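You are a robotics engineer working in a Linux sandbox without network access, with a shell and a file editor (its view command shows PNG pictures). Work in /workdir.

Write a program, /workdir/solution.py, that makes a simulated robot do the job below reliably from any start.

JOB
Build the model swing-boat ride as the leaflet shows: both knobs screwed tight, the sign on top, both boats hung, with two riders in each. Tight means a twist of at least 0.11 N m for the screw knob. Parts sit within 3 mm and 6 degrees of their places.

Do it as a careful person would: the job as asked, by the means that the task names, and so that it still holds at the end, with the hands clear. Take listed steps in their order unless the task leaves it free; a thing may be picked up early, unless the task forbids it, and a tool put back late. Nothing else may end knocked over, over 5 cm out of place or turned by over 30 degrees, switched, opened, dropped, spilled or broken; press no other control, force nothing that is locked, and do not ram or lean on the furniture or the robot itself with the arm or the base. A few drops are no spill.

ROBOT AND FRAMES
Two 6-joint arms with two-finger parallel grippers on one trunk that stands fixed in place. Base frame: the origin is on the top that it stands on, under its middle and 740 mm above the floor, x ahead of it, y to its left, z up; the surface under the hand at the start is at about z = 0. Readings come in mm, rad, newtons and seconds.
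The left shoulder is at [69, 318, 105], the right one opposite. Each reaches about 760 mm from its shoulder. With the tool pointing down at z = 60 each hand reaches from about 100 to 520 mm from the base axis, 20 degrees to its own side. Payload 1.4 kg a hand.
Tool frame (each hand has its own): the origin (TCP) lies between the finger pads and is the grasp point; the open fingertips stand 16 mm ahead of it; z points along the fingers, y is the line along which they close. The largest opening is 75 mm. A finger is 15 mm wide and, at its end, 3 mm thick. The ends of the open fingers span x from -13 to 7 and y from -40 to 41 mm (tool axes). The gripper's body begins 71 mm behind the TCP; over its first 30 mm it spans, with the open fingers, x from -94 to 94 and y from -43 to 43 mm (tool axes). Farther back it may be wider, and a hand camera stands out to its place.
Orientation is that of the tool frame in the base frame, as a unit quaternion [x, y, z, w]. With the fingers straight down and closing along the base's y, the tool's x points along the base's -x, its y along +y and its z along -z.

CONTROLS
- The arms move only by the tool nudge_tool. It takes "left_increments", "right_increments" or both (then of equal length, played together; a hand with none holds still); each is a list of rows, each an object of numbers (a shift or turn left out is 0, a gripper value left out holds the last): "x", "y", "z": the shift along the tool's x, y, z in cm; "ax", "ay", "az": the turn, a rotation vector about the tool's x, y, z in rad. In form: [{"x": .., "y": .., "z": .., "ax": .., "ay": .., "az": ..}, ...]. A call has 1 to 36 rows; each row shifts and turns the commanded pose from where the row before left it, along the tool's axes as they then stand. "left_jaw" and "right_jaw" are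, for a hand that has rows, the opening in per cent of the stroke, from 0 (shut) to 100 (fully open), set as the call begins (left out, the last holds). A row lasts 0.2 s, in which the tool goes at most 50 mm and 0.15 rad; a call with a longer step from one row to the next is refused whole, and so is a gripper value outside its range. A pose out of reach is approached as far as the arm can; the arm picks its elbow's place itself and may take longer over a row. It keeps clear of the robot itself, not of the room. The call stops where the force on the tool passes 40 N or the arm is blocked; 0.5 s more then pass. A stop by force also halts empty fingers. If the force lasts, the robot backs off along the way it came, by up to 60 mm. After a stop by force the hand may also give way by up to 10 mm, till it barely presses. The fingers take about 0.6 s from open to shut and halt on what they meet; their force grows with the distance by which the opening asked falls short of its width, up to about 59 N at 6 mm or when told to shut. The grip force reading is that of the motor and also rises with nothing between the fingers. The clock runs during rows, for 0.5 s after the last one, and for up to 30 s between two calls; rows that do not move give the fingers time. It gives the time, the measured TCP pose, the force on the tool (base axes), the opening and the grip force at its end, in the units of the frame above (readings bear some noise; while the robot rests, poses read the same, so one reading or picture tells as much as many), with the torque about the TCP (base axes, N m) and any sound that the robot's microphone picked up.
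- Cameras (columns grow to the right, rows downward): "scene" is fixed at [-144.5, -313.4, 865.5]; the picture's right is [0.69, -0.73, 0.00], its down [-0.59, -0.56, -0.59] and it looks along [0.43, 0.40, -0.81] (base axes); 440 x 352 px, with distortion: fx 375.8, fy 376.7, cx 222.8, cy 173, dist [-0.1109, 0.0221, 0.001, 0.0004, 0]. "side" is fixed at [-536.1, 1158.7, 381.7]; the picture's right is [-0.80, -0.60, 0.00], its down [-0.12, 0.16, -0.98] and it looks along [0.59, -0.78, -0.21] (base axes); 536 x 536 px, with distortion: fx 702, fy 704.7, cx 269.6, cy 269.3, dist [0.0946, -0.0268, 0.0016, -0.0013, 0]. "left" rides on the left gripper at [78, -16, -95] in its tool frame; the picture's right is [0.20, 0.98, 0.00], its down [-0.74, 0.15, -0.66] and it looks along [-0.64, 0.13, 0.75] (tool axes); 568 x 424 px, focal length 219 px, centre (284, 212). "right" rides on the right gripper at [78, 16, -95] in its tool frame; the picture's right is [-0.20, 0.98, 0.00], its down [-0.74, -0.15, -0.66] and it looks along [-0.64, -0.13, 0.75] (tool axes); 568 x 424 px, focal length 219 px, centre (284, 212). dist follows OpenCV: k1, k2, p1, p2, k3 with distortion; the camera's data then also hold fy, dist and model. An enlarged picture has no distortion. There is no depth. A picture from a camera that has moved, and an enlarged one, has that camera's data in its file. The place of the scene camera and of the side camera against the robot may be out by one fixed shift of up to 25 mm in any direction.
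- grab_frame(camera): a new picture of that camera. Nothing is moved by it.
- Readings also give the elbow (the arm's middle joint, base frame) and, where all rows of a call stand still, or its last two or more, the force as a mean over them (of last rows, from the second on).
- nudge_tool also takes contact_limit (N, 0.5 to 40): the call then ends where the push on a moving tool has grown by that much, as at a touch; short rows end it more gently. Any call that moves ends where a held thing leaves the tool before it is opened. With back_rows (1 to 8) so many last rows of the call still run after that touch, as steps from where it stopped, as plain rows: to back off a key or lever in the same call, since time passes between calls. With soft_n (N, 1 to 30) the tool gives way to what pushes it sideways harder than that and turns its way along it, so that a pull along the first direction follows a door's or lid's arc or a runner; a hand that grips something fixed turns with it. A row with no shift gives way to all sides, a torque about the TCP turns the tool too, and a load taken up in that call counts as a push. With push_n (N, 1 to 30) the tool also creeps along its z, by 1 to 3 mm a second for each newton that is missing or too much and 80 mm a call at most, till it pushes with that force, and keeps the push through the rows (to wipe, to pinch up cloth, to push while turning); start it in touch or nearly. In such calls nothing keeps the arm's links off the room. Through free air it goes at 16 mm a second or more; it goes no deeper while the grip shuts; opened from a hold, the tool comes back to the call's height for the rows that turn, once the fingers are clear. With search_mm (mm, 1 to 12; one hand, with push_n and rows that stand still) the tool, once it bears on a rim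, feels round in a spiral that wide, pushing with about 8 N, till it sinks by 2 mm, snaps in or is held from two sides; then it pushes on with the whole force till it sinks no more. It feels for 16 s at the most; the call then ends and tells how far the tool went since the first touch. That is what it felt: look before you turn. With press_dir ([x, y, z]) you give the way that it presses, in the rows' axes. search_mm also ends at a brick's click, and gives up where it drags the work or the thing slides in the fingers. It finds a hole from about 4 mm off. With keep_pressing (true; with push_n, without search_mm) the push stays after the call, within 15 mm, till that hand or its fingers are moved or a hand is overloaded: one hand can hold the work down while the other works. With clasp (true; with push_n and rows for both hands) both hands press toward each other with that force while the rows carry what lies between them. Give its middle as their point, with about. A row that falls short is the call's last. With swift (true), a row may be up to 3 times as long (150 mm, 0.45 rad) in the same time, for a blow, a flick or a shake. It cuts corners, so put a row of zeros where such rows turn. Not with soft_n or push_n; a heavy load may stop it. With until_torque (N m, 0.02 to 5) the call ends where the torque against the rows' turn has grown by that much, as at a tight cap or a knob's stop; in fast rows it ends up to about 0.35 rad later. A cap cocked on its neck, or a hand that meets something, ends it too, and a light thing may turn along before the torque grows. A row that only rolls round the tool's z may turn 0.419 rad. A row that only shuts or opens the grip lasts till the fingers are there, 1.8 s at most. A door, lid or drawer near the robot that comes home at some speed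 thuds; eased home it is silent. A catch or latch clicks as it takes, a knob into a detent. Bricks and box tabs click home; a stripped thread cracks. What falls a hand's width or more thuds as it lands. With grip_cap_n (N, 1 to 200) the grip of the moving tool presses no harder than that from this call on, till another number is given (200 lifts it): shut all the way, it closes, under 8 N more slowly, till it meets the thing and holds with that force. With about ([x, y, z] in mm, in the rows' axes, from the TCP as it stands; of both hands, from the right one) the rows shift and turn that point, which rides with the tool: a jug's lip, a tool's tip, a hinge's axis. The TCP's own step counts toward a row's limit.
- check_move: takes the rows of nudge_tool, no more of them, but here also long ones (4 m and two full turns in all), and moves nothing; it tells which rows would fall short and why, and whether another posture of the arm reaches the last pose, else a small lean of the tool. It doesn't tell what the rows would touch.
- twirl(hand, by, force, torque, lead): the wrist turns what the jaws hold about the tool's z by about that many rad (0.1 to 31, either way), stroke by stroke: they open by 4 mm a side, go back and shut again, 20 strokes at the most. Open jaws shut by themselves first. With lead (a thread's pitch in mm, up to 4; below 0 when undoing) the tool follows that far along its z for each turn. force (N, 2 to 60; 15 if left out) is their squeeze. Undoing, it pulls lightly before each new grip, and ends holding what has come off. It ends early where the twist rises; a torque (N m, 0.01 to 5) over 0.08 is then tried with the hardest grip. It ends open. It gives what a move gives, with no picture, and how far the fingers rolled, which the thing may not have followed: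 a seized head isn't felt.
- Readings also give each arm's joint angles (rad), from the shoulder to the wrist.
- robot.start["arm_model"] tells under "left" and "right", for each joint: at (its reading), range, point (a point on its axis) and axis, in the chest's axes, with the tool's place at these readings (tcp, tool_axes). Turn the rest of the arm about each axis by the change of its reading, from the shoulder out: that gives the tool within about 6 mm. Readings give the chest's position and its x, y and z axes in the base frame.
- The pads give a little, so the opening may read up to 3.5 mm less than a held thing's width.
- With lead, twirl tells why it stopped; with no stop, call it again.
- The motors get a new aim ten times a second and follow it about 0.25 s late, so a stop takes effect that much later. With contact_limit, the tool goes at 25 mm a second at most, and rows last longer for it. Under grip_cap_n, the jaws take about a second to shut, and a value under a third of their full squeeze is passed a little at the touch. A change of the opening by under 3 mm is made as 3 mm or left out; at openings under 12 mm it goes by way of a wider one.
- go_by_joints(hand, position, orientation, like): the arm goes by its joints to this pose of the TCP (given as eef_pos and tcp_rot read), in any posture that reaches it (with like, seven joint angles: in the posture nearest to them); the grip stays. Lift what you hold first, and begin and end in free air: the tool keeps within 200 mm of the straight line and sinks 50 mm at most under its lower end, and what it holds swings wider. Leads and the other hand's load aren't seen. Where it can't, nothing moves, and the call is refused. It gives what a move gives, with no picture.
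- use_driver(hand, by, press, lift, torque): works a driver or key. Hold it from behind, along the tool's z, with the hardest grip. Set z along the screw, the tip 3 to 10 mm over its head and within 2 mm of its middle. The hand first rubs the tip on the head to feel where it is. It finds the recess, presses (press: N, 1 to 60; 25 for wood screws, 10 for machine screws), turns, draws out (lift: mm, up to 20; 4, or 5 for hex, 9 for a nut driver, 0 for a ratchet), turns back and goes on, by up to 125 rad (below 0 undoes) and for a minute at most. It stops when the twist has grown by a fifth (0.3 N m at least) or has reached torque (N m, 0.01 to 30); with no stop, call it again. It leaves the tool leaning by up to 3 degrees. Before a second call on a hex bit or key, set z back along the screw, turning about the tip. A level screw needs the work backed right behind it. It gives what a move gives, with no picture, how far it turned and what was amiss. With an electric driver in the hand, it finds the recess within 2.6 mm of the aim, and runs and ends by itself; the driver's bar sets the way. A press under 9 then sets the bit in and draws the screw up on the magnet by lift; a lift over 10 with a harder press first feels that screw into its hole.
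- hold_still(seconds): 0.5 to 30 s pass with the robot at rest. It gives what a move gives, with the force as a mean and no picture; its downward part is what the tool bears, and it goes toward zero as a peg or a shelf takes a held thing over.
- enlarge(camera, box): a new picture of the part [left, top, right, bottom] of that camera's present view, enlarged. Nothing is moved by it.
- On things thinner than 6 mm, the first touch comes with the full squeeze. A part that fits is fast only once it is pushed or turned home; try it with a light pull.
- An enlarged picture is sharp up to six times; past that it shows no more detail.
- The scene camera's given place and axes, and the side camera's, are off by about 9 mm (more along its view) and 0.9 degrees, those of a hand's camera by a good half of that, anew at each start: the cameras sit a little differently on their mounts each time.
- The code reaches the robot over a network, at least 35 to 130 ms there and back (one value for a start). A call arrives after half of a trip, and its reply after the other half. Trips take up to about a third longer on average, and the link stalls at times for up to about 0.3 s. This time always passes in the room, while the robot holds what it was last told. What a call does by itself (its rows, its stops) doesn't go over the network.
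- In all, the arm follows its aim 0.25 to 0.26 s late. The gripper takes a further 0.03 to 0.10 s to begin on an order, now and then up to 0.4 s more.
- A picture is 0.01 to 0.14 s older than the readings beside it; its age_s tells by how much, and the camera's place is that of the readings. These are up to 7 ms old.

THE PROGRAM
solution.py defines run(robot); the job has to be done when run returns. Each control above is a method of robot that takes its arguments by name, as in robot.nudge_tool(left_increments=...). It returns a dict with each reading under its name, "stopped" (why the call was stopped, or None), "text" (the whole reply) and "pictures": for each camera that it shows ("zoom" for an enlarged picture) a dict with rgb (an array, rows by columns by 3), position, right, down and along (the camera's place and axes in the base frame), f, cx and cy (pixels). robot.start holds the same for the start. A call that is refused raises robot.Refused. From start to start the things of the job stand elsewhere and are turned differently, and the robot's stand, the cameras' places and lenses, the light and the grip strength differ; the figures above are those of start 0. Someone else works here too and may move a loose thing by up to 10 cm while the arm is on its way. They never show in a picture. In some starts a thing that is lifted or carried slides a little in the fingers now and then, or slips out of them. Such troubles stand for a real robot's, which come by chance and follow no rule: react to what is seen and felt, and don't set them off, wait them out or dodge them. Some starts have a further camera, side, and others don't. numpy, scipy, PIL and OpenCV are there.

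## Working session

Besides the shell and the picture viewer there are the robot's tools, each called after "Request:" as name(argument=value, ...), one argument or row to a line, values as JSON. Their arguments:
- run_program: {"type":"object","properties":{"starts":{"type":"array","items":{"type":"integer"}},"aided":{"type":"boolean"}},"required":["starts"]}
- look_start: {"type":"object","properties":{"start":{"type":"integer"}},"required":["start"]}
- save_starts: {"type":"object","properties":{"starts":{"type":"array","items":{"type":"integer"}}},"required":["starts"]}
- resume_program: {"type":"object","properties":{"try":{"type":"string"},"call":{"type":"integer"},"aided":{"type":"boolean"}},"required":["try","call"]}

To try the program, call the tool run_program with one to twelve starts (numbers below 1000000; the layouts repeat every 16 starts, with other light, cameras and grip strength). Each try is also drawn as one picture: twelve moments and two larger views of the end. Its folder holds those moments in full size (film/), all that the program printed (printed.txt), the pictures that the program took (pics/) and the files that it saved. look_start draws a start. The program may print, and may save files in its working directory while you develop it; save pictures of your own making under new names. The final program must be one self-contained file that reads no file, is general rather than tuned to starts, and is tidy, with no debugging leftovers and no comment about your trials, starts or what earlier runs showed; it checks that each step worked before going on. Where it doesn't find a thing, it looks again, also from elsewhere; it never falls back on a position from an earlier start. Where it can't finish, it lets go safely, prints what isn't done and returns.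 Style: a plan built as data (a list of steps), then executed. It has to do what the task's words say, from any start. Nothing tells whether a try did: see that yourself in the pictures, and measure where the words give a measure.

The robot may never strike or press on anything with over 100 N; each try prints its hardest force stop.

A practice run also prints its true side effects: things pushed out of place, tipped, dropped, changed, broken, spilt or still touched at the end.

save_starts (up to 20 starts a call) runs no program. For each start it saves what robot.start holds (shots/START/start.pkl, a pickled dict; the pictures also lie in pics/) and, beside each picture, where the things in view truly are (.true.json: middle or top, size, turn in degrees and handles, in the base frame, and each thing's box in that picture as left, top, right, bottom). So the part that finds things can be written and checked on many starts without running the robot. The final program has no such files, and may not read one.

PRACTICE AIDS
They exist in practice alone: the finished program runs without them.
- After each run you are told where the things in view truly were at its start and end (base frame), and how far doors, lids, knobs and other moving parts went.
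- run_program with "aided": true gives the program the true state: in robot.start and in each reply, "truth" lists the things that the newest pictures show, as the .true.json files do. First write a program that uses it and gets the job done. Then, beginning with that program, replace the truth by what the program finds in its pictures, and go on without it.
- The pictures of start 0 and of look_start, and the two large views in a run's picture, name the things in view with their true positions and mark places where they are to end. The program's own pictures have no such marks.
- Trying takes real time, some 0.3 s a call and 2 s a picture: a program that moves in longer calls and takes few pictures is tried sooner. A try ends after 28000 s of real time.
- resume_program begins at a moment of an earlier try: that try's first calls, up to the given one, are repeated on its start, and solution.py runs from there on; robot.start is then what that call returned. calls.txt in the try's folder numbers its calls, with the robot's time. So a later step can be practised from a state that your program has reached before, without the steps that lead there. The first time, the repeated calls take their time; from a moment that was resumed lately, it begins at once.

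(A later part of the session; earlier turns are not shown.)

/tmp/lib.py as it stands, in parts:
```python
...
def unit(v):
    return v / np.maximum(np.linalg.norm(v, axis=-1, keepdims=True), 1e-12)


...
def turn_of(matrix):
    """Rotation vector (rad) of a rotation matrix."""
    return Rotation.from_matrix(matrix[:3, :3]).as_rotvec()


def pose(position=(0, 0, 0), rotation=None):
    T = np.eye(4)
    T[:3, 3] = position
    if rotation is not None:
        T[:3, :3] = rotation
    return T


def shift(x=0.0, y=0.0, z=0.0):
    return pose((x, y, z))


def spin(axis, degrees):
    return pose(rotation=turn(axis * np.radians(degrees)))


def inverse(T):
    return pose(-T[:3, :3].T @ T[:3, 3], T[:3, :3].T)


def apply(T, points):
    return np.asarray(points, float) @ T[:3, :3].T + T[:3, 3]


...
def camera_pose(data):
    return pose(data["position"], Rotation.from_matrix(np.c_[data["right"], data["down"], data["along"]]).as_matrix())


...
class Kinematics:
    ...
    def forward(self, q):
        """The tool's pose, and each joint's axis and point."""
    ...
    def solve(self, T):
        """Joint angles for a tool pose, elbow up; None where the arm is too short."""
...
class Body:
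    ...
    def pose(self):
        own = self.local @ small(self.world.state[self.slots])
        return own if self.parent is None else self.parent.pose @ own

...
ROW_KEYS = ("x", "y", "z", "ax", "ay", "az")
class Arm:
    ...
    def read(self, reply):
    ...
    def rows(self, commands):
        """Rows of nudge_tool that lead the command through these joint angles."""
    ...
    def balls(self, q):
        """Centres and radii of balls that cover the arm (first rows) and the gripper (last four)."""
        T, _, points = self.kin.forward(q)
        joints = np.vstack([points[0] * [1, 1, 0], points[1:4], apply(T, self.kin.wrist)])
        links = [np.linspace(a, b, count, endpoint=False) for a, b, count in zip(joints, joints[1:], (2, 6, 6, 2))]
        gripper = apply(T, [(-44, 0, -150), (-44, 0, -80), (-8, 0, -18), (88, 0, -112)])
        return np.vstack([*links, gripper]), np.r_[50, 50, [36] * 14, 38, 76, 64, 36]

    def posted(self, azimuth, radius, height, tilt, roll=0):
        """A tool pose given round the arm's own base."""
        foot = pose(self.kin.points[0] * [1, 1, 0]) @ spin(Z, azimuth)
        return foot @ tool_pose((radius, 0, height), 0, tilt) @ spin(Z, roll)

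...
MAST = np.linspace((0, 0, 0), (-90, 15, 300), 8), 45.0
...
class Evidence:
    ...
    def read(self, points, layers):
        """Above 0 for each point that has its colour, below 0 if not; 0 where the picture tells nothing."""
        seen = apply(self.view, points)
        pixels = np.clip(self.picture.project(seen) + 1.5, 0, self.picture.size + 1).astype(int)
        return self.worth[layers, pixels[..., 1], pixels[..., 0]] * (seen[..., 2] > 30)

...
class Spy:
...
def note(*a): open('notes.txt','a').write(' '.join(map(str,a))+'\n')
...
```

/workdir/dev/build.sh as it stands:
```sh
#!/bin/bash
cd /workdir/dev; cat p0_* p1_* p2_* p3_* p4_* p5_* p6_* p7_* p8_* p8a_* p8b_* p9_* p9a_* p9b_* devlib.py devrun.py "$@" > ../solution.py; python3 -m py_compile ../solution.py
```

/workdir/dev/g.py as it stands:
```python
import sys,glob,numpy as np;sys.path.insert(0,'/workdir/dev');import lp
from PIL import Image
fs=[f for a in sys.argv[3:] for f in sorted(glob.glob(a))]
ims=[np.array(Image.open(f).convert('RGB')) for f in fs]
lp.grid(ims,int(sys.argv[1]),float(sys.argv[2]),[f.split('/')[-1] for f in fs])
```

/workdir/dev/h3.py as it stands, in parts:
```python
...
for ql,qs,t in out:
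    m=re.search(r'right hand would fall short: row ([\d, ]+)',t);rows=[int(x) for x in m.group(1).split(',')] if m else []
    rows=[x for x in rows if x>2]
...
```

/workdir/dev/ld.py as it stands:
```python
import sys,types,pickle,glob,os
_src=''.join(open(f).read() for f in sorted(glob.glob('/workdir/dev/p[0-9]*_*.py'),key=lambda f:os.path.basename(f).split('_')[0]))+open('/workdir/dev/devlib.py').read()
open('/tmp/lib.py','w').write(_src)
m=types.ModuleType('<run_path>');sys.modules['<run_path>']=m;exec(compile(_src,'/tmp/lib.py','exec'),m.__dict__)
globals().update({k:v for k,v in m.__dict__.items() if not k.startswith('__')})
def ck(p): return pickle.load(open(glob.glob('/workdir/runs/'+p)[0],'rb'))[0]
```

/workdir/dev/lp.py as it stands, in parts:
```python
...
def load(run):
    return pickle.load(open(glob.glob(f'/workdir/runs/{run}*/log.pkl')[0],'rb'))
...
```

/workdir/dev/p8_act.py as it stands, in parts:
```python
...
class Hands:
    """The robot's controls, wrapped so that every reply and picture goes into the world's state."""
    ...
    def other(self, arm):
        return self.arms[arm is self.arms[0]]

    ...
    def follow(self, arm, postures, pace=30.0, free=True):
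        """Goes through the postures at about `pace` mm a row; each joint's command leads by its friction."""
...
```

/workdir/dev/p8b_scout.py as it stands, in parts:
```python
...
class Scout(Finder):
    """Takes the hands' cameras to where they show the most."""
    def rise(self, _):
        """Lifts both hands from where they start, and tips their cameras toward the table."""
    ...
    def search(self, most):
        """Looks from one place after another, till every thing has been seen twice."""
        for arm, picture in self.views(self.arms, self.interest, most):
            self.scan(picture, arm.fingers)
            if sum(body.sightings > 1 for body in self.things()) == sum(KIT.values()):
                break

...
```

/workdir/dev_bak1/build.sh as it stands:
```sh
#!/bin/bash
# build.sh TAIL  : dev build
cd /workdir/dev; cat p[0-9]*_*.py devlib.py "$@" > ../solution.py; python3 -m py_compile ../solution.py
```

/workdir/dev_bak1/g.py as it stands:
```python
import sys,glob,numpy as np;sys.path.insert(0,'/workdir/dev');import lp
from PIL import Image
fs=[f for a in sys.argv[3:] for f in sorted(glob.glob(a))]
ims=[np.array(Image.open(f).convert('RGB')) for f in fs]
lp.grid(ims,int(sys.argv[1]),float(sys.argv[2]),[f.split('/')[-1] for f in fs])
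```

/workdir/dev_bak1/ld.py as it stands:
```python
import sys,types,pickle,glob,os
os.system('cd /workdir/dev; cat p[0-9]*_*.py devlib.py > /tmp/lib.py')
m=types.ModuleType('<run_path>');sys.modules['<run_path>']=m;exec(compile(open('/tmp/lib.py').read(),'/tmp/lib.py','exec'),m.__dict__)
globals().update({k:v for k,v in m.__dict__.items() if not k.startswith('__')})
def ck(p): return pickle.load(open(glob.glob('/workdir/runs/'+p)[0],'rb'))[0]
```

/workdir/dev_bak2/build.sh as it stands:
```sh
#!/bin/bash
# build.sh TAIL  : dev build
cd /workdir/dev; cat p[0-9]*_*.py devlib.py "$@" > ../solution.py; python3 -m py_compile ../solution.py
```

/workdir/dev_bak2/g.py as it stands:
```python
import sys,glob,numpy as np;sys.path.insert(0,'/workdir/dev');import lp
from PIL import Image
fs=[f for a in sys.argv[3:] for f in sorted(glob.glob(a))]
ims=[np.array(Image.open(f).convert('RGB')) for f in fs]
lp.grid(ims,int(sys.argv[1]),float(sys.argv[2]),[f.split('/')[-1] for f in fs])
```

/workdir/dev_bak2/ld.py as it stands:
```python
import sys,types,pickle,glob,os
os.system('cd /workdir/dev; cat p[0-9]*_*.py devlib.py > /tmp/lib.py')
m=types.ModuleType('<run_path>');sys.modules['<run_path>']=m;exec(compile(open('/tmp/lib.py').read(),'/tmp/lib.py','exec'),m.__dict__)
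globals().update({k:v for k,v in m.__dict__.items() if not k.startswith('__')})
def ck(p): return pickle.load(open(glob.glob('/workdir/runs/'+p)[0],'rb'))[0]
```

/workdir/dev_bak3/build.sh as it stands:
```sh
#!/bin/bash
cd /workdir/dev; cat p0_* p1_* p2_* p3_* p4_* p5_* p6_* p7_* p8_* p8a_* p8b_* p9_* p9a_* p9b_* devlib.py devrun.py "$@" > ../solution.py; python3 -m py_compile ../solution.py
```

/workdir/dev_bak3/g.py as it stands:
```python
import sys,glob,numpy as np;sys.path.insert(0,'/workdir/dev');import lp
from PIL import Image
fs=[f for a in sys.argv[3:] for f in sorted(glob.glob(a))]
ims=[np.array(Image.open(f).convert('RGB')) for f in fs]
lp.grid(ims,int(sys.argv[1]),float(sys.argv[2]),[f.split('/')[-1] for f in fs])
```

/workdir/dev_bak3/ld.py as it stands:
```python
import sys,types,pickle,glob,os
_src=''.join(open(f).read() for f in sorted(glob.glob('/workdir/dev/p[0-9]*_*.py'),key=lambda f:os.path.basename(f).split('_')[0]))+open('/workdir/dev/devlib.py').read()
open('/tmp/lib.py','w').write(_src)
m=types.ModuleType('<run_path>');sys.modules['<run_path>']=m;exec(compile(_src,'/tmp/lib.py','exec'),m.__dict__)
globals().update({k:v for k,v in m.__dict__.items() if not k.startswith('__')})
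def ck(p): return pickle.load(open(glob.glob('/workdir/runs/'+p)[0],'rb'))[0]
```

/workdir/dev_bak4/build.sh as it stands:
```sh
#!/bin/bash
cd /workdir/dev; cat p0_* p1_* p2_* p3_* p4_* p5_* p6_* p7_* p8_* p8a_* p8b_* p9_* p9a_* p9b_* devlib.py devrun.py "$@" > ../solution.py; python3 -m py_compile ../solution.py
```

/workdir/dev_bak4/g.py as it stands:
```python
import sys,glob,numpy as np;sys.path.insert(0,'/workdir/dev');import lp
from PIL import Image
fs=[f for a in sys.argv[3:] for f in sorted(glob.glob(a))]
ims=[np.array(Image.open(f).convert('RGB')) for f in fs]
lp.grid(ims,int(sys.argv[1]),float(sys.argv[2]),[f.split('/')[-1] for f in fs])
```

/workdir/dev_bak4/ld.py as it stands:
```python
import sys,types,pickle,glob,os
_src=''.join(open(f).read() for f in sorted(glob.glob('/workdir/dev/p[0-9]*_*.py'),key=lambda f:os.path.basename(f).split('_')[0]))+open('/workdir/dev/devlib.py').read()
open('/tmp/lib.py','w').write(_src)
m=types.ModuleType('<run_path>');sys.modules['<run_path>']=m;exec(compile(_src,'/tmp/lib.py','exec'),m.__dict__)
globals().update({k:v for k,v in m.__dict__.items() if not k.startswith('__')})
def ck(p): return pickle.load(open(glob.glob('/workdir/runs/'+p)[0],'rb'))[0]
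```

View /tmp/m.png

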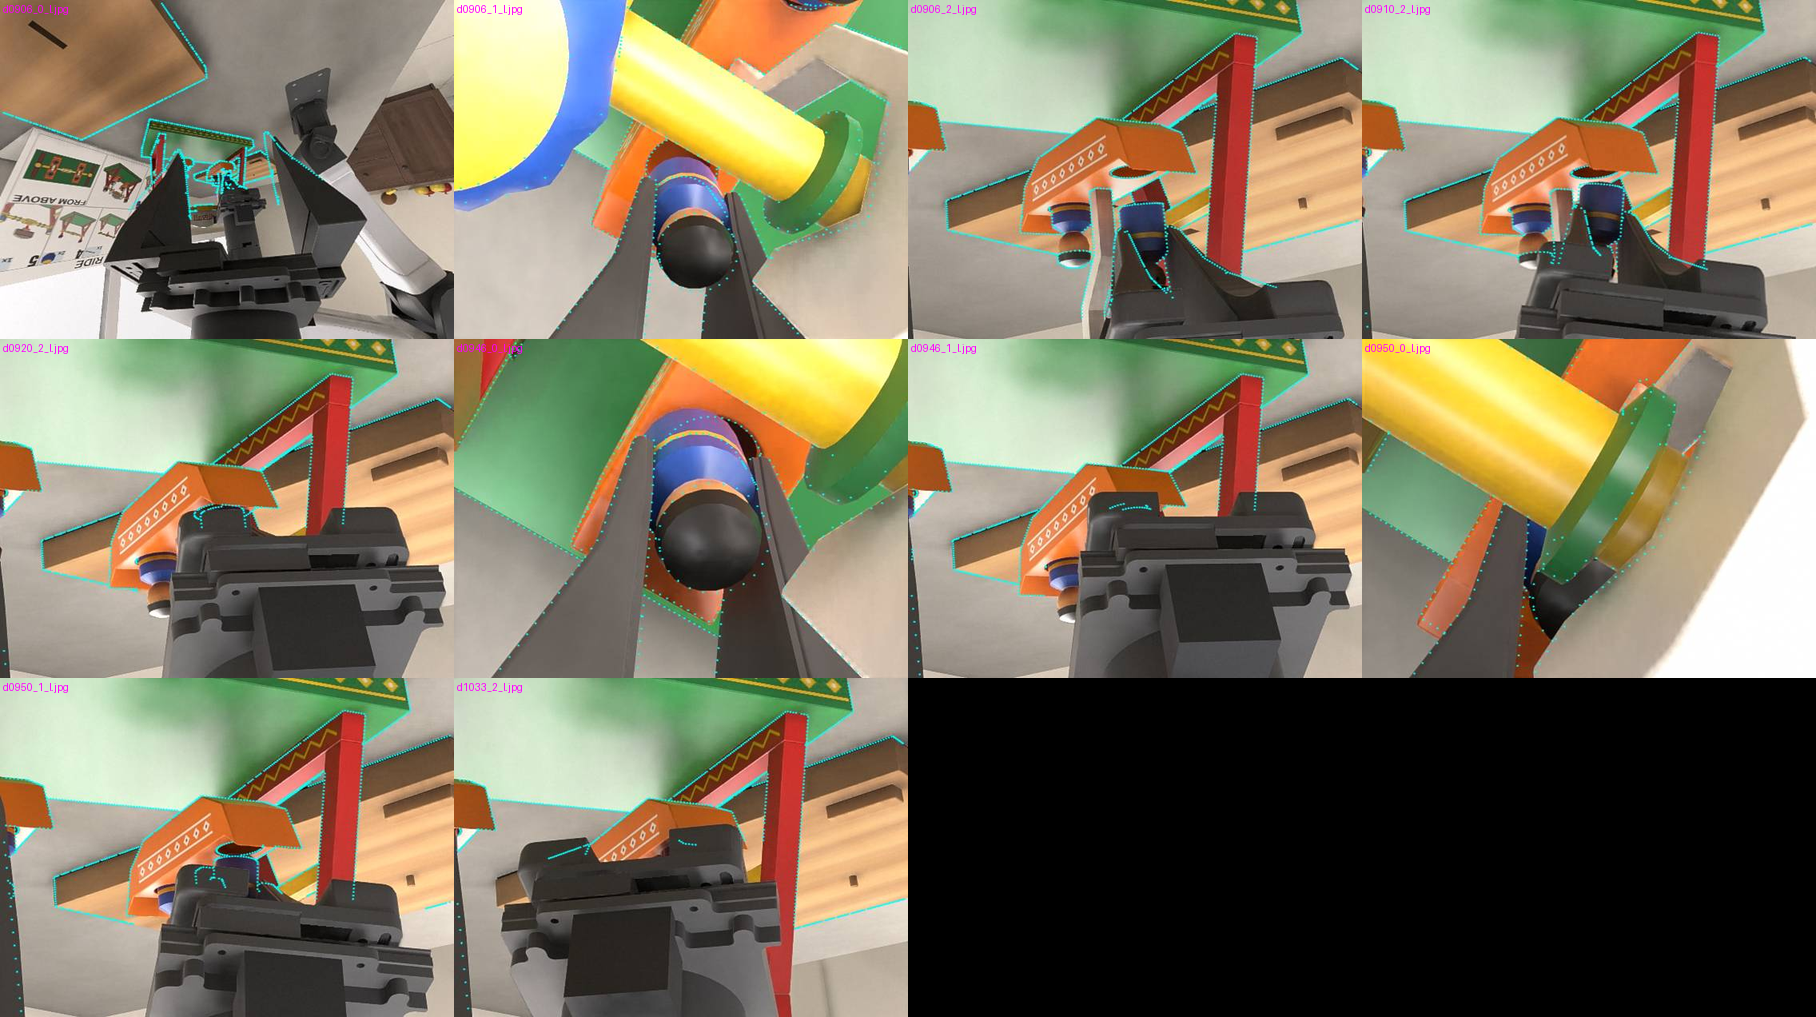

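```bash
cd /workdir/runs; python3 - <<'E'
import re,glob
for d in sorted(glob.glob('046_*')+glob.glob('048_*')+glob.glob('051_*')):
    L=open(d+'/notes.txt').read().split('\n');out=[];cur=None
    for l in L:
        if l.startswith('STEP'):
            cur=None
            if 'rider' in l: cur=[l.split()[1][0]+l.split()[5][0],[],0];out.append(cur)
        elif cur:
            if l.startswith('  grasp'): w=l.replace('[',' ').replace(']',' ').split();cur[1].append(w[2][0]+w[-3]+'/'+w[-2])
            if l.strip().startswith('off'): cur[2]+=1
    print(d,'  '.join(f"{a}:{','.join(b)}:{c-1}" for a,b,c in out))
E
```

```text
046_start1 fr:l0/0:1  nr:l0/-5:1  fl:l0/0:1  nl:l0/-5:1
046_start12 fr:l10/0:1  nr:l220/-5:4  fl:r100/0,l260/0:1  nl:r90/0,l250/-5:1
046_start13 fr:l0/0:1  nr:l0/-5:1  fl:l0/0:1  nl:l350/-10:2
046_start2 fr:l220/0:1  nr:r100/0,l200/-5:1  fl:r100/0,l230/0:1  nl:r100/0,l200/-5:1
048_start0 fr:l10/0:1  nr:l0/-5:1  fl:l0/-5:1  nl:r90/0,l290/-10:1
048_start15 fr:l220/-15:1  nr:l230/-15:1  fl:r90/0,l150/0:1  nl:r70/0,l130/-10:1
048_start3 fr:l10/0:1  nr:l0/-5:1  fl:l350/-5:1  nl:r100/0,l290/-5:1
048_start4 fr:l10/0:1  nr:l10/-5:1  fl:l0/-5:1  nl:l230/-15:1
048_start6 fr:l10/0:1  nr:l230/-10:1  fl:r100/0,l290/0:1  nl:r80/0,l140/-15:1
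048_start7 
048_start8 fr:l0/0:1  nr:l0/-5:1  fl:l350/0:1  nl:l350/-15:1
048_start9 fr:l10/0:1  nr:l0/-5:2  fl:l220/-10:1  nl:r80/0,l290/-5:1
051_start101 fr:l10/0:1  nr:l10/-5:1  fl:l10/0:1  nl:l10/-5:4
051_start106 fr:l20/0:1  nr:l0/-10:1  fl:l10/0:1  nl:l0/-15:13
051_start107 fr:l20/0:1  nr:l10/-5:1  fl:l20/0:1  nl:l10/-10,l30/-10:10
051_start110 fr:l10/0:1  nr:l0/-5:1  fl:l0/-5,l0/-5:-1
051_start117 fr:l10/0:1  nr:l10/-5:1  fl:l0/0:1  nl:l10/-5:1
051_start122 
051_start126 fr:l10/0:1  nr:l10/-5:1  fl:l0/-5:1  nl:l220/-15:1
051_start7 fr:l10/0:1  nr:l0/-5:2  fl:l0/0:1  nl:l0/-10:1
```

```bash
cd /workdir/runs; awk '/^STEP far rider of the left/{p=1} p{print}' 051_start110/notes.txt | cut -c1-150 | head -50; awk '/^STEP near rider of the left/{p=1} p{print}' 051_start107/notes.txt | cut -c1-170 | grep -v "^    [0-9]" | head -40
```

```text
STEP far rider of the left boat 837 1158
  grasp 837 left rider [ 226. -122.   20.] 0 -5 18
    843 bas96 boa100 rid72 rid86 
    844 boa100 rid65 rid75 
    847 boa100 rid77 rid81 
    849 boa98 rid77 rid73 
  width 16.3
    853 boa100 rid*80 true-est [-0.2  1.4  1. ] tilt 1
  RECOVER 853
  RECOVER 853
    857 boa97 rid*79 rid80 true-est [-2.6  2.3  2.4] tilt 1
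    859 rid*79 true-est [-3.3  1.5  2.4] tilt 1
    864 boa98 rid74 rid76 
  grasp 864 left rider [ 59. -76.  -0.] 0 -5 18
    867 boa97 rid78 rid78 
    868 rid81 
    871 rid78 
    874 boa99 rid79 rid78 
  width 16.3
    879 boa97 rid*76 rid71 true-est [-0.8  1.8  1.1] tilt 0
  RECOVER 880
  RECOVER 882
  RECOVER 884
    892 bas96 boa96 fra70 rid*78 true-est [-2.3  1.5  1.1] tilt 0
    894 boa100 rid*79 true-est [-2.1  1.5  1.9] tilt 0
    899 bas95 boa93 fra61 rid69 
STEP near rider of the left boat 1019 1368
  grasp 1019 left rider [232. -89.  20.] 10 -10 18
  width 16.2
      off 1059 [ 0.7  3.9 14.6]
      off 1072 [ 1.4  5.2 14.7]
      off 1089 [ 1.   5.2 15.1]
      off 1106 [-1.9  3.4 15.1]
      off 1123 [ 2.8 -0.4 15.4]
      off 1140 [ 4.2  1.2 11. ]
      off 1157 [ 4.3  1.6 10.4]
      off 1174 [ 4.2  1.3 10.6]
  RECOVER 1175
  RECOVER 1176
  grasp 1189 left rider [ 55. -80.  -0.] 30 -10 18
  width 16.4
      off 1226 [ 0.9 -3.6 12.7]
      off 1238 [-1.   0.2  3.8]
      off 1244 [-0.7  0.1  0.1]
  accept 1244 0.74 true-est [ 1.5  1.1 -0.4] tilt 2
STEP right boat 1244 1651
      off 1249 [ 0.1 -0.   0.2]
  centre 1249 true-est [-0.7  0.8  0.1] tilt 0
STEP left boat 1249 1655
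      off 1254 [-1.9 -1.9  0.2]
  grasp 1254 left boat [290. 306.  56.] 270 -50 7.6
  width 6.9
      off 1275 [ 1.2 -0.9  0.7]
      off 1281 [ 1.2 -0.8  0.2]
  centre 1281 true-est [ 0.2 -0.6  0.1] tilt 0
```

```bash
cd /workdir/runs/051_start110; ls film pics | tail -42 | tr '\n' ' '; sed -n 836,882p calls.txt | awk '{printf "%s:%s ", $1,$4}'; python3 /workdir/dev/g.py 2 1.0 film/*11* film/*12* film/*end* 2>&1 | tail -1
```

```text
904_zoom.json 904_zoom.png 906_left.json 906_left.png 907_zoom.json 907_zoom.png 909_zoom.json 909_zoom.png 913_zoom.json 913_zoom.png 916_left.json 916_left.png 917_zoom.json 917_zoom.png 919_zoom.json 919_zoom.png 924_left.json 924_left.png 928_left.json 928_left.png 929_zoom.json 929_zoom.png 932_zoom.json 932_zoom.png 934_left.json 934_left.png 935_zoom.json 935_zoom.png 939_left.json 939_left.png 940_zoom.json 940_zoom.png 952_left.json 952_left.png 953_zoom.json 953_zoom.png 955_zoom.json 955_zoom.png 960_left.json 960_left.png 966_scene.json 966_scene.png 836:enlarge 837:enlarge 838:nudge_tool 839:nudge_tool 840:nudge_tool 841:nudge_tool 842:nudge_tool 843:grab_frame 844:enlarge 845:nudge_tool 846:grab_frame 847:enlarge 848:nudge_tool 849:enlarge 850:nudge_tool 851:nudge_tool 852:nudge_tool 853:enlarge 854:nudge_tool 855:nudge_tool 856:grab_frame 857:enlarge 858:nudge_tool 859:enlarge 860:nudge_tool 861:nudge_tool 862:nudge_tool 863:nudge_tool 864:grab_frame 865:nudge_tool 866:nudge_tool 867:grab_frame 868:enlarge 869:nudge_tool 870:nudge_tool 871:enlarge 872:nudge_tool 873:grab_frame 874:enlarge 875:nudge_tool 876:nudge_tool 877:nudge_tool 878:grab_frame 879:enlarge 880:nudge_tool 881:nudge_tool 882:nudge_tool 
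```

View /workdir/runs/051_start110/film.png

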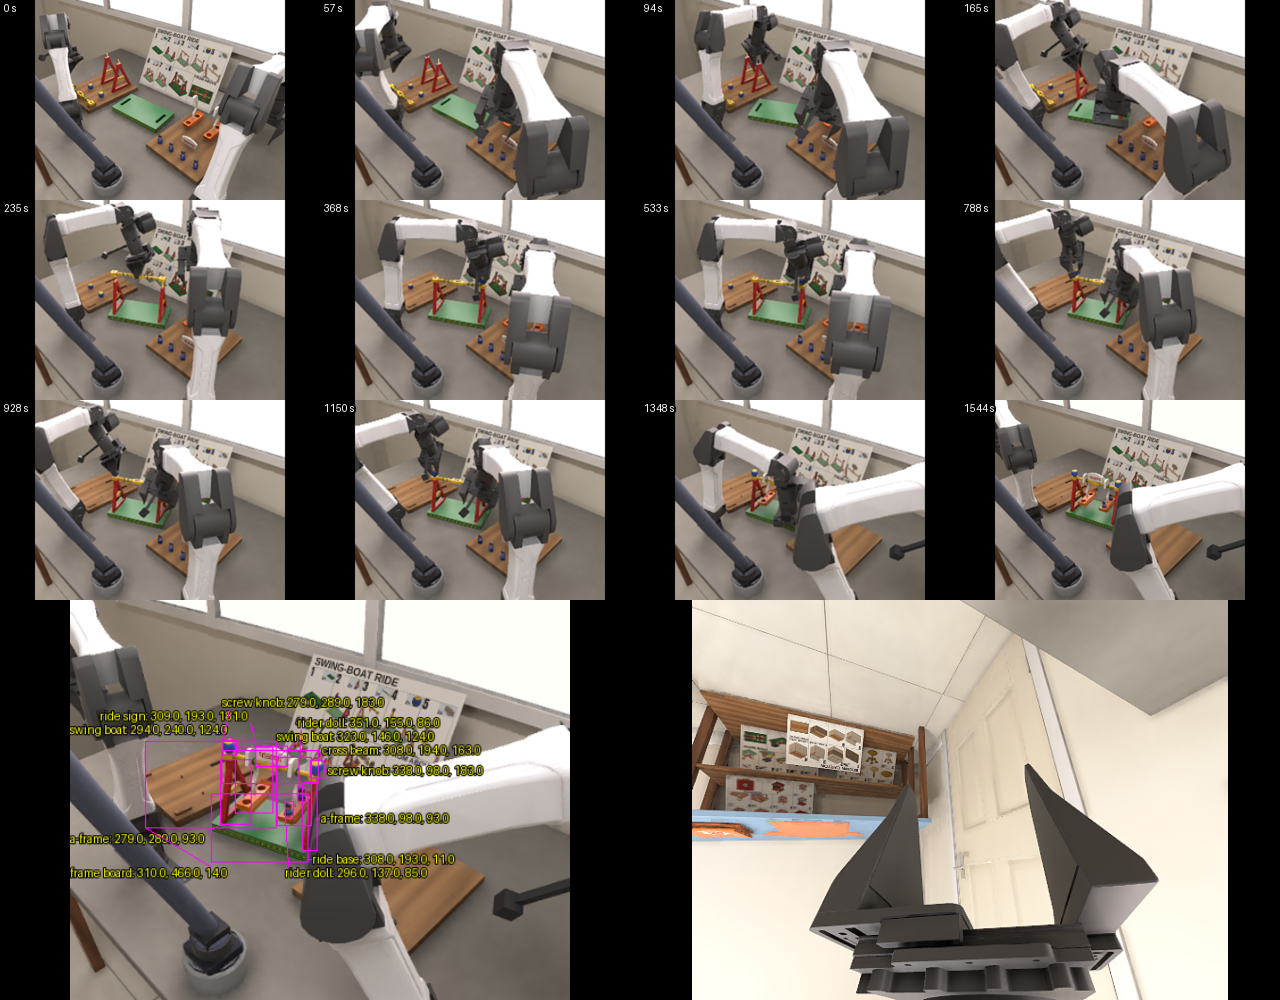

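```bash
cd /workdir/dev; cat > h5.py <<'E'
from ld import *
import json
from scipy.optimize import minimize
out,start=pickle.load(open('/workdir/runs/050_start4/probe.pkl','rb'))
class Rb: pass
r=Rb();r.start=start;H=Hands(r);L,R=H.arms
D=pickle.load(open('/tmp/D.pkl','rb'))
def seg(arm,q):
    T,_,p=arm.kin.forward(q);w=apply(T,arm.kin.wrist)
    return p,w,T
p,w,T=seg(L,L.q);print(p.round(),w.round(),T[:3,3].round(),L.kin.wrist)
def pts(arm,q):
    T,_,p=arm.kin.forward(q);w=apply(T,arm.kin.wrist)
    return dict(sh=p[1][None],up=np.linspace(p[1],p[2],12),el=p[2][None],fo=np.linspace(p[2],p[3],12),w1=np.linspace(p[3],w,4),ha=np.linspace(w,apply(T,(0,0,-90)),5),mo=apply(T,np.linspace((-44,0,-150),(-44,0,-90),4)),fi=apply(T,np.linspace((0,0,-60),(0,0,0),4)),ca=apply(T,[(88,0,-112)]))
def table(a,b):
    A,B=pts(L,a),pts(R,b);return {(i,j):np.linalg.norm(A[i][:,None]-B[j],axis=2).min() for i in A for j in B}
hit=[table(a,qs[k]) for a,qs,k in D if k is not None]
ok=[table(a,qs[k-1]) for a,qs,k in D if k]+[table(a,q) for a,qs,k in D if k is None for q in qs[::3]]
keys=list(hit[0])
print('least distance seen while free, and how many refusals are below/near it')
for k in keys:
    m=min(t[k] for t in ok);n=sum(t[k]<m+3 for t in hit)
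    if n>2: print(k,round(m),n)
ql,qr=pickle.load(open('/workdir/runs/049_start4/q.pkl','rb'));t=table(ql,qr);print(sorted((round(v),k) for k,v in t.items())[:12])
E
python3 h5.py; cd ../runs/051_start110/pics; ls | awk -F_ '$1>925 && $1<950' | grep json | tr '\n' ' '; cat 939_left.json
```

```text
[[ 60. 300.  64.]
 [ 69. 318. 105.]
 [113. 400. 352.]
 [232. 622. 357.]
 [251. 659. 284.]
 [232. 625. 248.]] [232. 624. 283.] [188. 628. 117.] [ -44.02   -0.03 -166.29]
least distance seen while free, and how many refusals are below/near it
('sh', 'sh') 564 15
('fo', 'w1') 120 3
('w1', 'w1') 125 12
('w1', 'ha') 100 3
('w1', 'mo') 100 21
('mo', 'fo') 154 3
[(184, ('mo', 'fi')), (186, ('ha', 'mo')), (186, ('w1', 'mo')), (188, ('mo', 'mo')), (196, ('fo', 'mo')), (198, ('ha', 'fi')), (200, ('w1', 'fi')), (205, ('fi', 'fi')), (210, ('ha', 'ha')), (210, ('w1', 'ha')), (211, ('fo', 'ha')), (211, ('fo', 'w1'))]
928_left.json 929_zoom.json 932_zoom.json 934_left.json 935_zoom.json 939_left.json 940_zoom.json {"position": [40.9, -10.8, 164.4], "right": [0.9999, 0.013, -0.0053], "down": [0.0133, -0.7603, 0.6495], "along": [0.0045, -0.6495, -0.7603], "f": 219.2, "cx": 284.0, "cy": 212.0, "age_s": 0.021}
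```

```bash
cd /workdir/dev; cat > x24.py <<'E'
def run(robot):
    S=Spy(robot);H=Scout(S);L,R=H.arms;H.rise(None)
    ql,qr=pickle.load(open('/workdir/runs/049_start4/q.pkl','rb'));out=[]
    def probe(arm,n=24,far=120):
        rng=np.random.default_rng(0);T=arm.kin.forward(arm.q)[0];o=H.other(arm)
        for k in range(n):
            d=unit(rng.normal(size=3)*[1,1,.6]);poses=[pose(d*far*(i+1)/24)@T for i in range(24)];A=T;rows=[]
            for B in poses:
                s=inverse(A)@B;rows.append(dict(zip(ROW_KEYS,np.r_[s[:3,3]/10,turn_of(s)].tolist())));A=B
            t=robot.check_move(**{arm.name+'_increments':rows})['text'];t=t[:t.find('truth')]
            out.append((arm.name,o.q.copy(),poses,t));note(arm.name,d.round(1),t[:200].replace('\n','|'))
    def go(arm,q):
        try: H.follow(arm,[q],15)
        except Setback as e: note('setback',e)
        note('at',np.degrees(arm.q-q).round(1))
    go(R,qr);go(L,L.kin.solve(shift(z=130)@L.kin.forward(ql)[0]@spin(Y,-20)));go(L,ql);robot.grab_frame(camera='scene')
    probe(L);probe(R)
    go(L,L.kin.solve(L.posted(0,230,250,30)));go(R,R.kin.solve(R.posted(-50,230,250,30)))
    import json
    C=camera_pose(json.load(open('/workdir/runs/051_start110/pics/939_left.json')));T=C@inverse(L.camera.local);note(T)
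    go(L,L.kin.solve(L.posted(-45,300,200,30)));go(L,L.kin.solve(shift(30,60,60)@T));go(L,L.kin.solve(T));robot.grab_frame(camera='scene')
    probe(L);probe(R)
    pickle.dump(out,open('probe.pkl','wb'))
E
./build.sh x24.py
```

```text
(no output)
```

Request:
run_program(
  starts=[4],
  aided=true,
)

```text
start 4: the program ran to its end; ended at 62 s after 110 calls; force stops 0; side effects: none; picture: runs/052_start4/film.png
truly, at the start (base frame, mm): ride base middle [285.0, 182.0, 11.0], turned -89.0 degrees; a-frame middle [368.0, 519.0, 91.0], turned -77.0 degrees; a-frame middle [390.0, 422.0, 91.0], turned -77.0 degrees; cross beam middle [194.0, 447.0, 34.0], turned -77.0 degrees; swing boat middle [399.0, -34.0, 88.0], turned -93.0 degrees; swing boat middle [394.0, -134.0, 88.0], turned -93.0 degrees; rider doll middle [230.0, -11.0, 39.0], turned -93.0 degrees; rider doll middle [227.0, -66.0, 39.0], turned -93.0 degrees; rider doll middle [225.0, -121.0, 39.0], turned -93.0 degrees; rider doll middle [222.0, -176.0, 39.0], turned -93.0 degrees; ride sign middle [291.0, -99.0, 33.0], turned -93.0 degrees; screw knob middle [256.0, 493.0, 34.0], turned -77.0 degrees; screw knob middle [279.0, 395.0, 34.0], turned -77.0 degrees; frame board middle [301.0, 473.0, 14.0], turned -77.0 degrees; boat board middle [326.0, -101.0, 10.0], turned -93.0 degrees
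truly, at the end (base frame, mm): ride base middle [285.0, 182.0, 11.0], turned -89.0 degrees; a-frame middle [368.0, 519.0, 91.0], turned -77.0 degrees; a-frame middle [390.0, 422.0, 91.0], turned -77.0 degrees; cross beam middle [194.0, 447.0, 34.0], turned -77.0 degrees; swing boat middle [399.0, -34.0, 88.0], turned -93.0 degrees; swing boat middle [394.0, -134.0, 88.0], turned -93.0 degrees; rider doll middle [230.0, -11.0, 39.0], turned -93.0 degrees; rider doll middle [227.0, -66.0, 39.0], turned -93.0 degrees; rider doll middle [225.0, -121.0, 39.0], turned -93.0 degrees; rider doll middle [222.0, -176.0, 39.0], turned -93.0 degrees; ride sign middle [291.0, -99.0, 33.0], turned -93.0 degrees; screw knob middle [256.0, 493.0, 34.0], turned -77.0 degrees; screw knob middle [279.0, 395.0, 34.0], turned -77.0 degrees; boat board middle [326.0, -101.0, 10.0], turned -93.0 degrees
   # 12 left hand out of reach, approached as far as the arm can row 6 (row 6: the arm would meet the other arm; short by 5.0 mm and 0.0 rad)
```

```bash
cd /workdir/runs/052_start4; sed 's/hand would fall short//; s/another posture.*//' notes.txt | sed -E 's/row ([0-9]+)(, [0-9]+)*/row \1../' | cut -c1-130
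```

```text
at [ 0.  -0.1 -0.1 -0.   0.2  0.1]
at [ -0.1   0.2   0.  -25.   -0.   -0.1]
at [0.2 0.1 0.  0.2 0.  0.2]
left [ 0.3 -0.3  0.9] left : row 17.. (row 17: joint 4 at its end (1 is at the shoulder); short by 7.0 mm and 0.0 rad; no clear po
left [ 0.2 -0.9  0.4] left : row 2.. (row 2: the arm would meet the other arm; short by 5.0 mm and 0.0 rad; no clear postu
left [ 0.8  0.6 -0.3] left : row 23.. (row 23: joint 6 at its end (1 is at the shoulder); short by 6.0 mm and 0.0 rad; no clear po
left [-0.9 -0.4  0. ] every row is in reac
left [-0.9 -0.1 -0.3] every row is in reac
left [-0.8 -0.6 -0.2] left : row 7.. (row 7: the arm would meet the other arm; short by 4.0 mm and 0.0 rad; 
left [ 0.4  0.9 -0.1] left : row 21.. (row 21: joint 6 at its end (1 is at the shoulder); short by 4.0 mm and 0.0 rad; no clear po
left [ 0.9 -0.4  0.1] every row is in reac
left [ 0.9  0.1 -0.4] every row is in reac
left [-0.9 -0.4  0.1] every row is in reac
left [-1.  -0.2 -0.1] every row is in reac
left [0.9 0.3 0.3] every row is in reac
left [-0.8 -0.2  0.6] left : row 23.. (row 23: joint 4 at its end (1 is at the shoulder); short by 6.0 mm and 0.0 rad; no clear po
left [ 0.7 -0.6  0.4] every row is in reac
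left [0.9 0.5 0.1] left : row 24.. (row 24: joint 6 at its end (1 is at the shoulder); short by 7.0 mm and 0.0 rad; no clear postu
left [-0.2  0.8  0.6] left : row 21.. (row 21: joint 4 at its end (1 is at the shoulder); short by 4.0 mm and 0.0 rad; no clear po
left [0.8 0.6 0.1] left : row 23.. (row 23: joint 6 at its end (1 is at the shoulder); short by 7.0 mm and 0.017 rad; no clear pos
left [-1.  -0.   0.3] every row is in reac
left [-0.9  0.3  0.2] every row is in reac
left [ 0.5 -0.8 -0.3] left : row 2.. (row 2: the arm would meet the other arm; short by 5.0 mm and 0.0 rad; no clear postu
left [-0.3 -0.7  0.6] left : row 2.. (row 2: the arm would meet the other arm; short by 4.0 mm and 0.0 rad; no clear postu
left [-0.8  0.5 -0.3] every row is in reac
left [0.8 0.6 0.2] left : row 22.. (row 22: joint 6 at its end (1 is at the shoulder); short by 4.0 mm and 0.0 rad; no clear postu
left [-1.   0.   0.2] every row is in reac
right [ 0.3 -0.3  0.9] every row is in reac
right [ 0.2 -0.9  0.4] every row is in reac
right [ 0.8  0.6 -0.3] right : row 9.. (row 9: the arm would meet the other arm; short by 5.0 mm and 0.0 rad; 
right [-0.9 -0.4  0. ] every row is in reac
right [-0.9 -0.1 -0.3] every row is in reac
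right [-0.8 -0.6 -0.2] every row is in reac
right [ 0.4  0.9 -0.1] right : row 2.. (row 2: the arm would meet the other arm; short by 5.0 mm and 0.0 rad; no clear post
right [ 0.9 -0.4  0.1] every row is in reac
right [ 0.9  0.1 -0.4] every row is in reac
right [-0.9 -0.4  0.1] every row is in reac
right [-1.  -0.2 -0.1] every row is in reac
right [0.9 0.3 0.3] every row is in reac
right [-0.8 -0.2  0.6] every row is in reac
right [ 0.7 -0.6  0.4] every row is in reac
right [0.9 0.5 0.1] every row is in reac
right [-0.2  0.8  0.6] right : row 2.. (row 2: the arm would meet the other arm; short by 5.0 mm and 0.0 rad; no clear post
right [0.8 0.6 0.1] right : row 9.. (row 9: the arm would meet the other arm; short by 5.0 mm and 0.0 rad; 
right [-1.  -0.   0.3] every row is in reac
right [-0.9  0.3  0.2] every row is in reac
right [ 0.5 -0.8 -0.3] every row is in reac
right [-0.3 -0.7  0.6] every row is in reac
right [-0.8  0.5 -0.3] every row is in reac
right [0.8 0.6 0.2] right : row 4.. (row 4: the arm would meet the other arm; short by 4.0 mm and 0.0 rad; 
right [-1.   0.   0.2] every row is in reac
at [-0.3  0.1 -0.1  0.3 -0.3 -0.7]
at [ 0.6 -0.4  0.4 -0.2  0.2  0.4]
[[  0.19   0.98  -0.01  41.06]
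 [  0.98  -0.19   0.01 -89.82]
 [  0.01  -0.01  -1.    68.41]
 [  0.     0.     0.     1.  ]]
at [-0.3  0.2 -0.1  0.1  0.2  0.4]
at [ 0.2 -0.1 -0.   0.4 -0.2  0. ]
setback the left arm stopped: out of reach
at [-0.7 -3.1  1.8  1.6  0.3 -1. ]
left [ 0.3 -0.3  0.9] left : row 1.. (row 1: the arm would meet the other arm; short by 5.0 mm and 0.0 rad; no clear po
left [ 0.2 -0.9  0.4] left : row 1.. (row 1: the arm would meet the other arm; short by 5.0 mm and 0.0 rad; no clear po
left [ 0.8  0.6 -0.3] every row is in reac
left [-0.9 -0.4  0. ] left : row 1.. (row 1: the arm would meet the other arm; short by 5.0 mm and 0.0 rad; no clear po
left [-0.9 -0.1 -0.3] left : row 9.. (row 9: the arm would meet the robot's body; short by 5.0 mm and 0.0 rad; no clear posture re
left [-0.8 -0.6 -0.2] left : row 1.. (row 1: the arm would meet the other arm; short by 5.0 mm and 0.0 rad; no clear po
left [ 0.4  0.9 -0.1] left : row 9.. (row 9: the arm would meet the robot's body; short by 3.0 mm and 0.0 rad; 
left [ 0.9 -0.4  0.1] left : row 1.. (row 1: the arm would meet the other arm; short by 5.0 mm and 0.0 rad; no clear po
left [ 0.9  0.1 -0.4] every row is in reac
left [-0.9 -0.4  0.1] left : row 1.. (row 1: the arm would meet the other arm; short by 5.0 mm and 0.0 rad; no clear po
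left [-1.  -0.2 -0.1] left : row 1.. (row 1: the arm would meet the other arm; short by 5.0 mm and 0.0 rad; no clear po
left [0.9 0.3 0.3] every row is in reac
left [-0.8 -0.2  0.6] left : row 1.. (row 1: the arm would meet the other arm; short by 5.0 mm and 0.0 rad; no clear po
left [ 0.7 -0.6  0.4] left : row 1.. (row 1: the arm would meet the other arm; short by 5.0 mm and 0.0 rad; no clear po
left [0.9 0.5 0.1] every row is in reac
left [-0.2  0.8  0.6] left : row 10.. (row 10: the arm would meet the robot's body; short by 5.0 mm and 0.0 rad; no clear posture 
left [0.8 0.6 0.1] every row is in reac
left [-1.  -0.   0.3] left : row 1.. (row 1: the arm would meet the other arm; short by 5.0 mm and 0.0 rad; no clear po
left [-0.9  0.3  0.2] left : row 12.. (row 12: the arm would meet the robot's body; short by 5.0 mm and 0.0 rad; no clear posture 
left [ 0.5 -0.8 -0.3] left : row 1.. (row 1: the arm would meet the other arm; short by 5.0 mm and 0.0 rad; no clear po
left [-0.3 -0.7  0.6] left : row 1.. (row 1: the arm would meet the other arm; short by 5.0 mm and 0.0 rad; no clear po
left [-0.8  0.5 -0.3] left : row 11.. (row 11: the arm would meet the robot's body; short by 3.0 mm and 0.0 rad; no clear posture 
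left [0.8 0.6 0.2] every row is in reac
left [-1.   0.   0.2] left : row 1.. (row 1: the arm would meet the other arm; short by 5.0 mm and 0.0 rad; no clear po
right [ 0.3 -0.3  0.9] right : row 13.. (row 13: joint 4 at its end (1 is at the shoulder); short by 6.0 mm and 0.0 rad; no clear 
right [ 0.2 -0.9  0.4] every row is in reac
right [ 0.8  0.6 -0.3] every row is in reac
right [-0.9 -0.4  0. ] right : row 1.. (row 1: the arm would meet the other arm; short by 4.0 mm and 0.0 rad; another po
right [-0.9 -0.1 -0.3] right : row 1.. (row 1: the arm would meet the other arm; short by 5.0 mm and 0.0 rad; no clear p
right [-0.8 -0.6 -0.2] right : row 1.. (row 1: the arm would meet the other arm; short by 4.0 mm and 0.0 rad; another po
right [ 0.4  0.9 -0.1] right : row 1.. (row 1: the arm would meet the other arm; short by 3.0 mm and 0.0 rad; another po
right [ 0.9 -0.4  0.1] every row is in reac
right [ 0.9  0.1 -0.4] every row is in reac
right [-0.9 -0.4  0.1] right : row 1.. (row 1: the arm would meet the other arm; short by 4.0 mm and 0.0 rad; another po
right [-1.  -0.2 -0.1] right : row 1.. (row 1: the arm would meet the other arm; short by 5.0 mm and 0.0 rad; no clear p
right [0.9 0.3 0.3] every row is in reac
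right [-0.8 -0.2  0.6] right : row 1.. (row 1: the arm would meet the other arm; short by 4.0 mm and 0.0 rad; no clear p
right [ 0.7 -0.6  0.4] every row is in reac
right [0.9 0.5 0.1] every row is in reac
right [-0.2  0.8  0.6] right : row 1.. (row 1: the arm would meet the other arm; short by 3.0 mm and 0.0 rad; no clear p
right [0.8 0.6 0.1] every row is in reac
right [-1.  -0.   0.3] right : row 1.. (row 1: the arm would meet the other arm; short by 4.0 mm and 0.0 rad; no clear p
right [-0.9  0.3  0.2] right : row 1.. (row 1: the arm would meet the other arm; short by 5.0 mm and 0.0 rad; no clear p
right [ 0.5 -0.8 -0.3] every row is in reac
right [-0.3 -0.7  0.6] right : row 17.. (row 17: joint 4 at its end (1 is at the shoulder); short by 5.0 mm and 0.0 rad; no clear 
right [-0.8  0.5 -0.3] right : row 1.. (row 1: the arm would meet the other arm; short by 5.0 mm and 0.0 rad; no clear p
right [0.8 0.6 0.2] every row is in reac
right [-1.   0.   0.2] right : row 1.. (row 1: the arm would meet the other arm; short by 5.0 mm and 0.0 rad; no clear p
```

```bash
cd /workdir/dev; cat > h6.py <<'E'
from ld import *
import re
_,start=pickle.load(open('/workdir/runs/050_start4/probe.pkl','rb'));out=pickle.load(open('/workdir/runs/052_start4/probe.pkl','rb'))
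class Rb: pass
r=Rb();r.start=start;H=Hands(r);L,R=H.arms
for n,(name,oq,poses,t) in enumerate(out):
    a=L if name=='left' else R;o=H.other(a);m=re.search(r'\(row (\d+): the arm would meet the (\w+)',t)
    def g(k,body):
        b=a.balls(a.kin.solve(poses[k]));b2=(MAST[0],np.full(8,MAST[1])) if body else o.balls(oq)
        M=(np.linalg.norm(b[0][:,None]-b2[0],axis=2)-b[1][:,None]-b2[1]);M[:2]=999;return round(M.min()),tuple(map(int,np.unravel_index(M.argmin(),M.shape)))
    if m: print(n//48,name,m.group(2),m.group(1),g(int(m.group(1))-1,m.group(2)!='other'))
    elif n<48 and 'every' in t: print(0,name,'free',min(g(k,0) for k in range(24)))
E
python3 h6.py | awk '{printf "%s; ", $0}'; grep -A12 "arm_model" -m1 /dev/null; python3 - <<'E'
import pickle
_,s=pickle.load(open('/workdir/runs/050_start4/probe.pkl','rb'));print(s['arm_model']['left'])
E
```

```text
0 left other 2 (37, (17, 18)); 0 left free (37, (17, 18)); 0 left free (47, (17, 18)); 0 left other 7 (34, (17, 18)); 0 left free (14, (17, 18)); 0 left free (47, (17, 18)); 0 left free (36, (17, 18)); 0 left free (46, (17, 18)); 0 left free (48, (17, 18)); 0 left free (-19, (17, 17)); 0 left free (47, (17, 18)); 0 left free (49, (17, 18)); 0 left other 2 (38, (17, 18)); 0 left other 2 (39, (17, 18)); 0 left free (50, (17, 18)); 0 left free (47, (17, 18)); 0 right free (49, (18, 17)); 0 right free (51, (18, 17)); 0 right other 9 (30, (18, 17)); 0 right free (48, (18, 17)); 0 right free (46, (18, 17)); 0 right free (49, (18, 17)); 0 right other 2 (38, (18, 17)); 0 right free (49, (18, 17)); 0 right free (46, (18, 17)); 0 right free (48, (18, 17)); 0 right free (47, (18, 17)); 0 right free (43, (18, 17)); 0 right free (47, (18, 17)); 0 right free (50, (18, 17)); 0 right free (34, (18, 17)); 0 right other 2 (39, (18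, 17)); 0 right other 9 (31, (18, 17)); 0 right free (46, (18, 17)); 0 right free (31, (18, 17)); 0 right free (51, (18, 17)); 0 right free (50, (18, 17)); 0 right free (-1, (18, 17)); 0 right other 4 (37, (18, 17)); 0 right free (45, (18, 17)); 1 left other 1 (53, (14, 8)); 1 left other 1 (51, (14, 8)); 1 left other 1 (52, (14, 8)); 1 left robot 9 (-10, (18, 2)); 1 left other 1 (52, (14, 8)); 1 left robot 9 (-7, (18, 2)); 1 left other 1 (54, (14, 8)); 1 left other 1 (52, (14, 8)); 1 left other 1 (53, (14, 8)); 1 left other 1 (53, (14, 8)); 1 left other 1 (53, (14, 8)); 1 left robot 10 (-15, (18, 3)); 1 left other 1 (54, (14, 8)); 1 left robot 12 (-30, (18, 2)); 1 left other 1 (52, (14, 8)); 1 left other 1 (51, (14, 8)); 1 left robot 11 (-42, (18, 2)); 1 left other 1 (54, (14, 8)); 1 right other 1 (53, (8, 14)); 1 right other 1 (52, (8, 14)); 1 right other 1 (53, (8, 14)); 1 right other 1 (55, (8, 14)); 1 right other 1 (53, (8, 14)); 1 right other 1 (52, (8, 14)); 1 right other 1 (54, (8, 14)); 1 right other 1 (55, (8, 14)); 1 right other 1 (53, (8, 14)); 1 right other 1 (52, (8, 14)); 1 right other 1 (52, (8, 14)); 1 right other 1 (53, (8, 14)); {'at': [-1.08193, 0.35919, 0.0, 1.43292, 1.3275, 1.58284, -1.07792], 'range': [[-2.58309, 3.01942], [-1.53589, 2.05949], [0.0, 0.0], [0.03491, 3.05433], [-1.53589, 1.53589], [0.03491, 3.10669], [-2.05949, 2.05949]], 'point': [[60.0, 300.0, -40.9], [69.4, 317.6, 0.0], [69.4, 317.6, 0.0], [113.0, 399.6, 247.2], [231.5, 622.2, 251.9], [250.8, 658.5, 178.8], [232.2, 624.6, 142.7]], 'axis': [[0.0, 0.0, -1.0], [-0.8828, 0.4697, 0.0], [0.0, 0.0, 0.0], [-0.8828, 0.4697, 0.0], [-0.8828, 0.4697, 0.0], [0.4696, 0.8826, 0.022], [0.0003, -0.0251, 0.9997]], 'slides': [False, False, False, False, False, False, False], 'tcp': [188.2, 627.7, 11.7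], 'tool_axes': [[-1.0, -0.0041, 0.0002], [-0.0041, 0.9997, 0.0251], [-0.0003, 0.0251, -0.9997]]}
```

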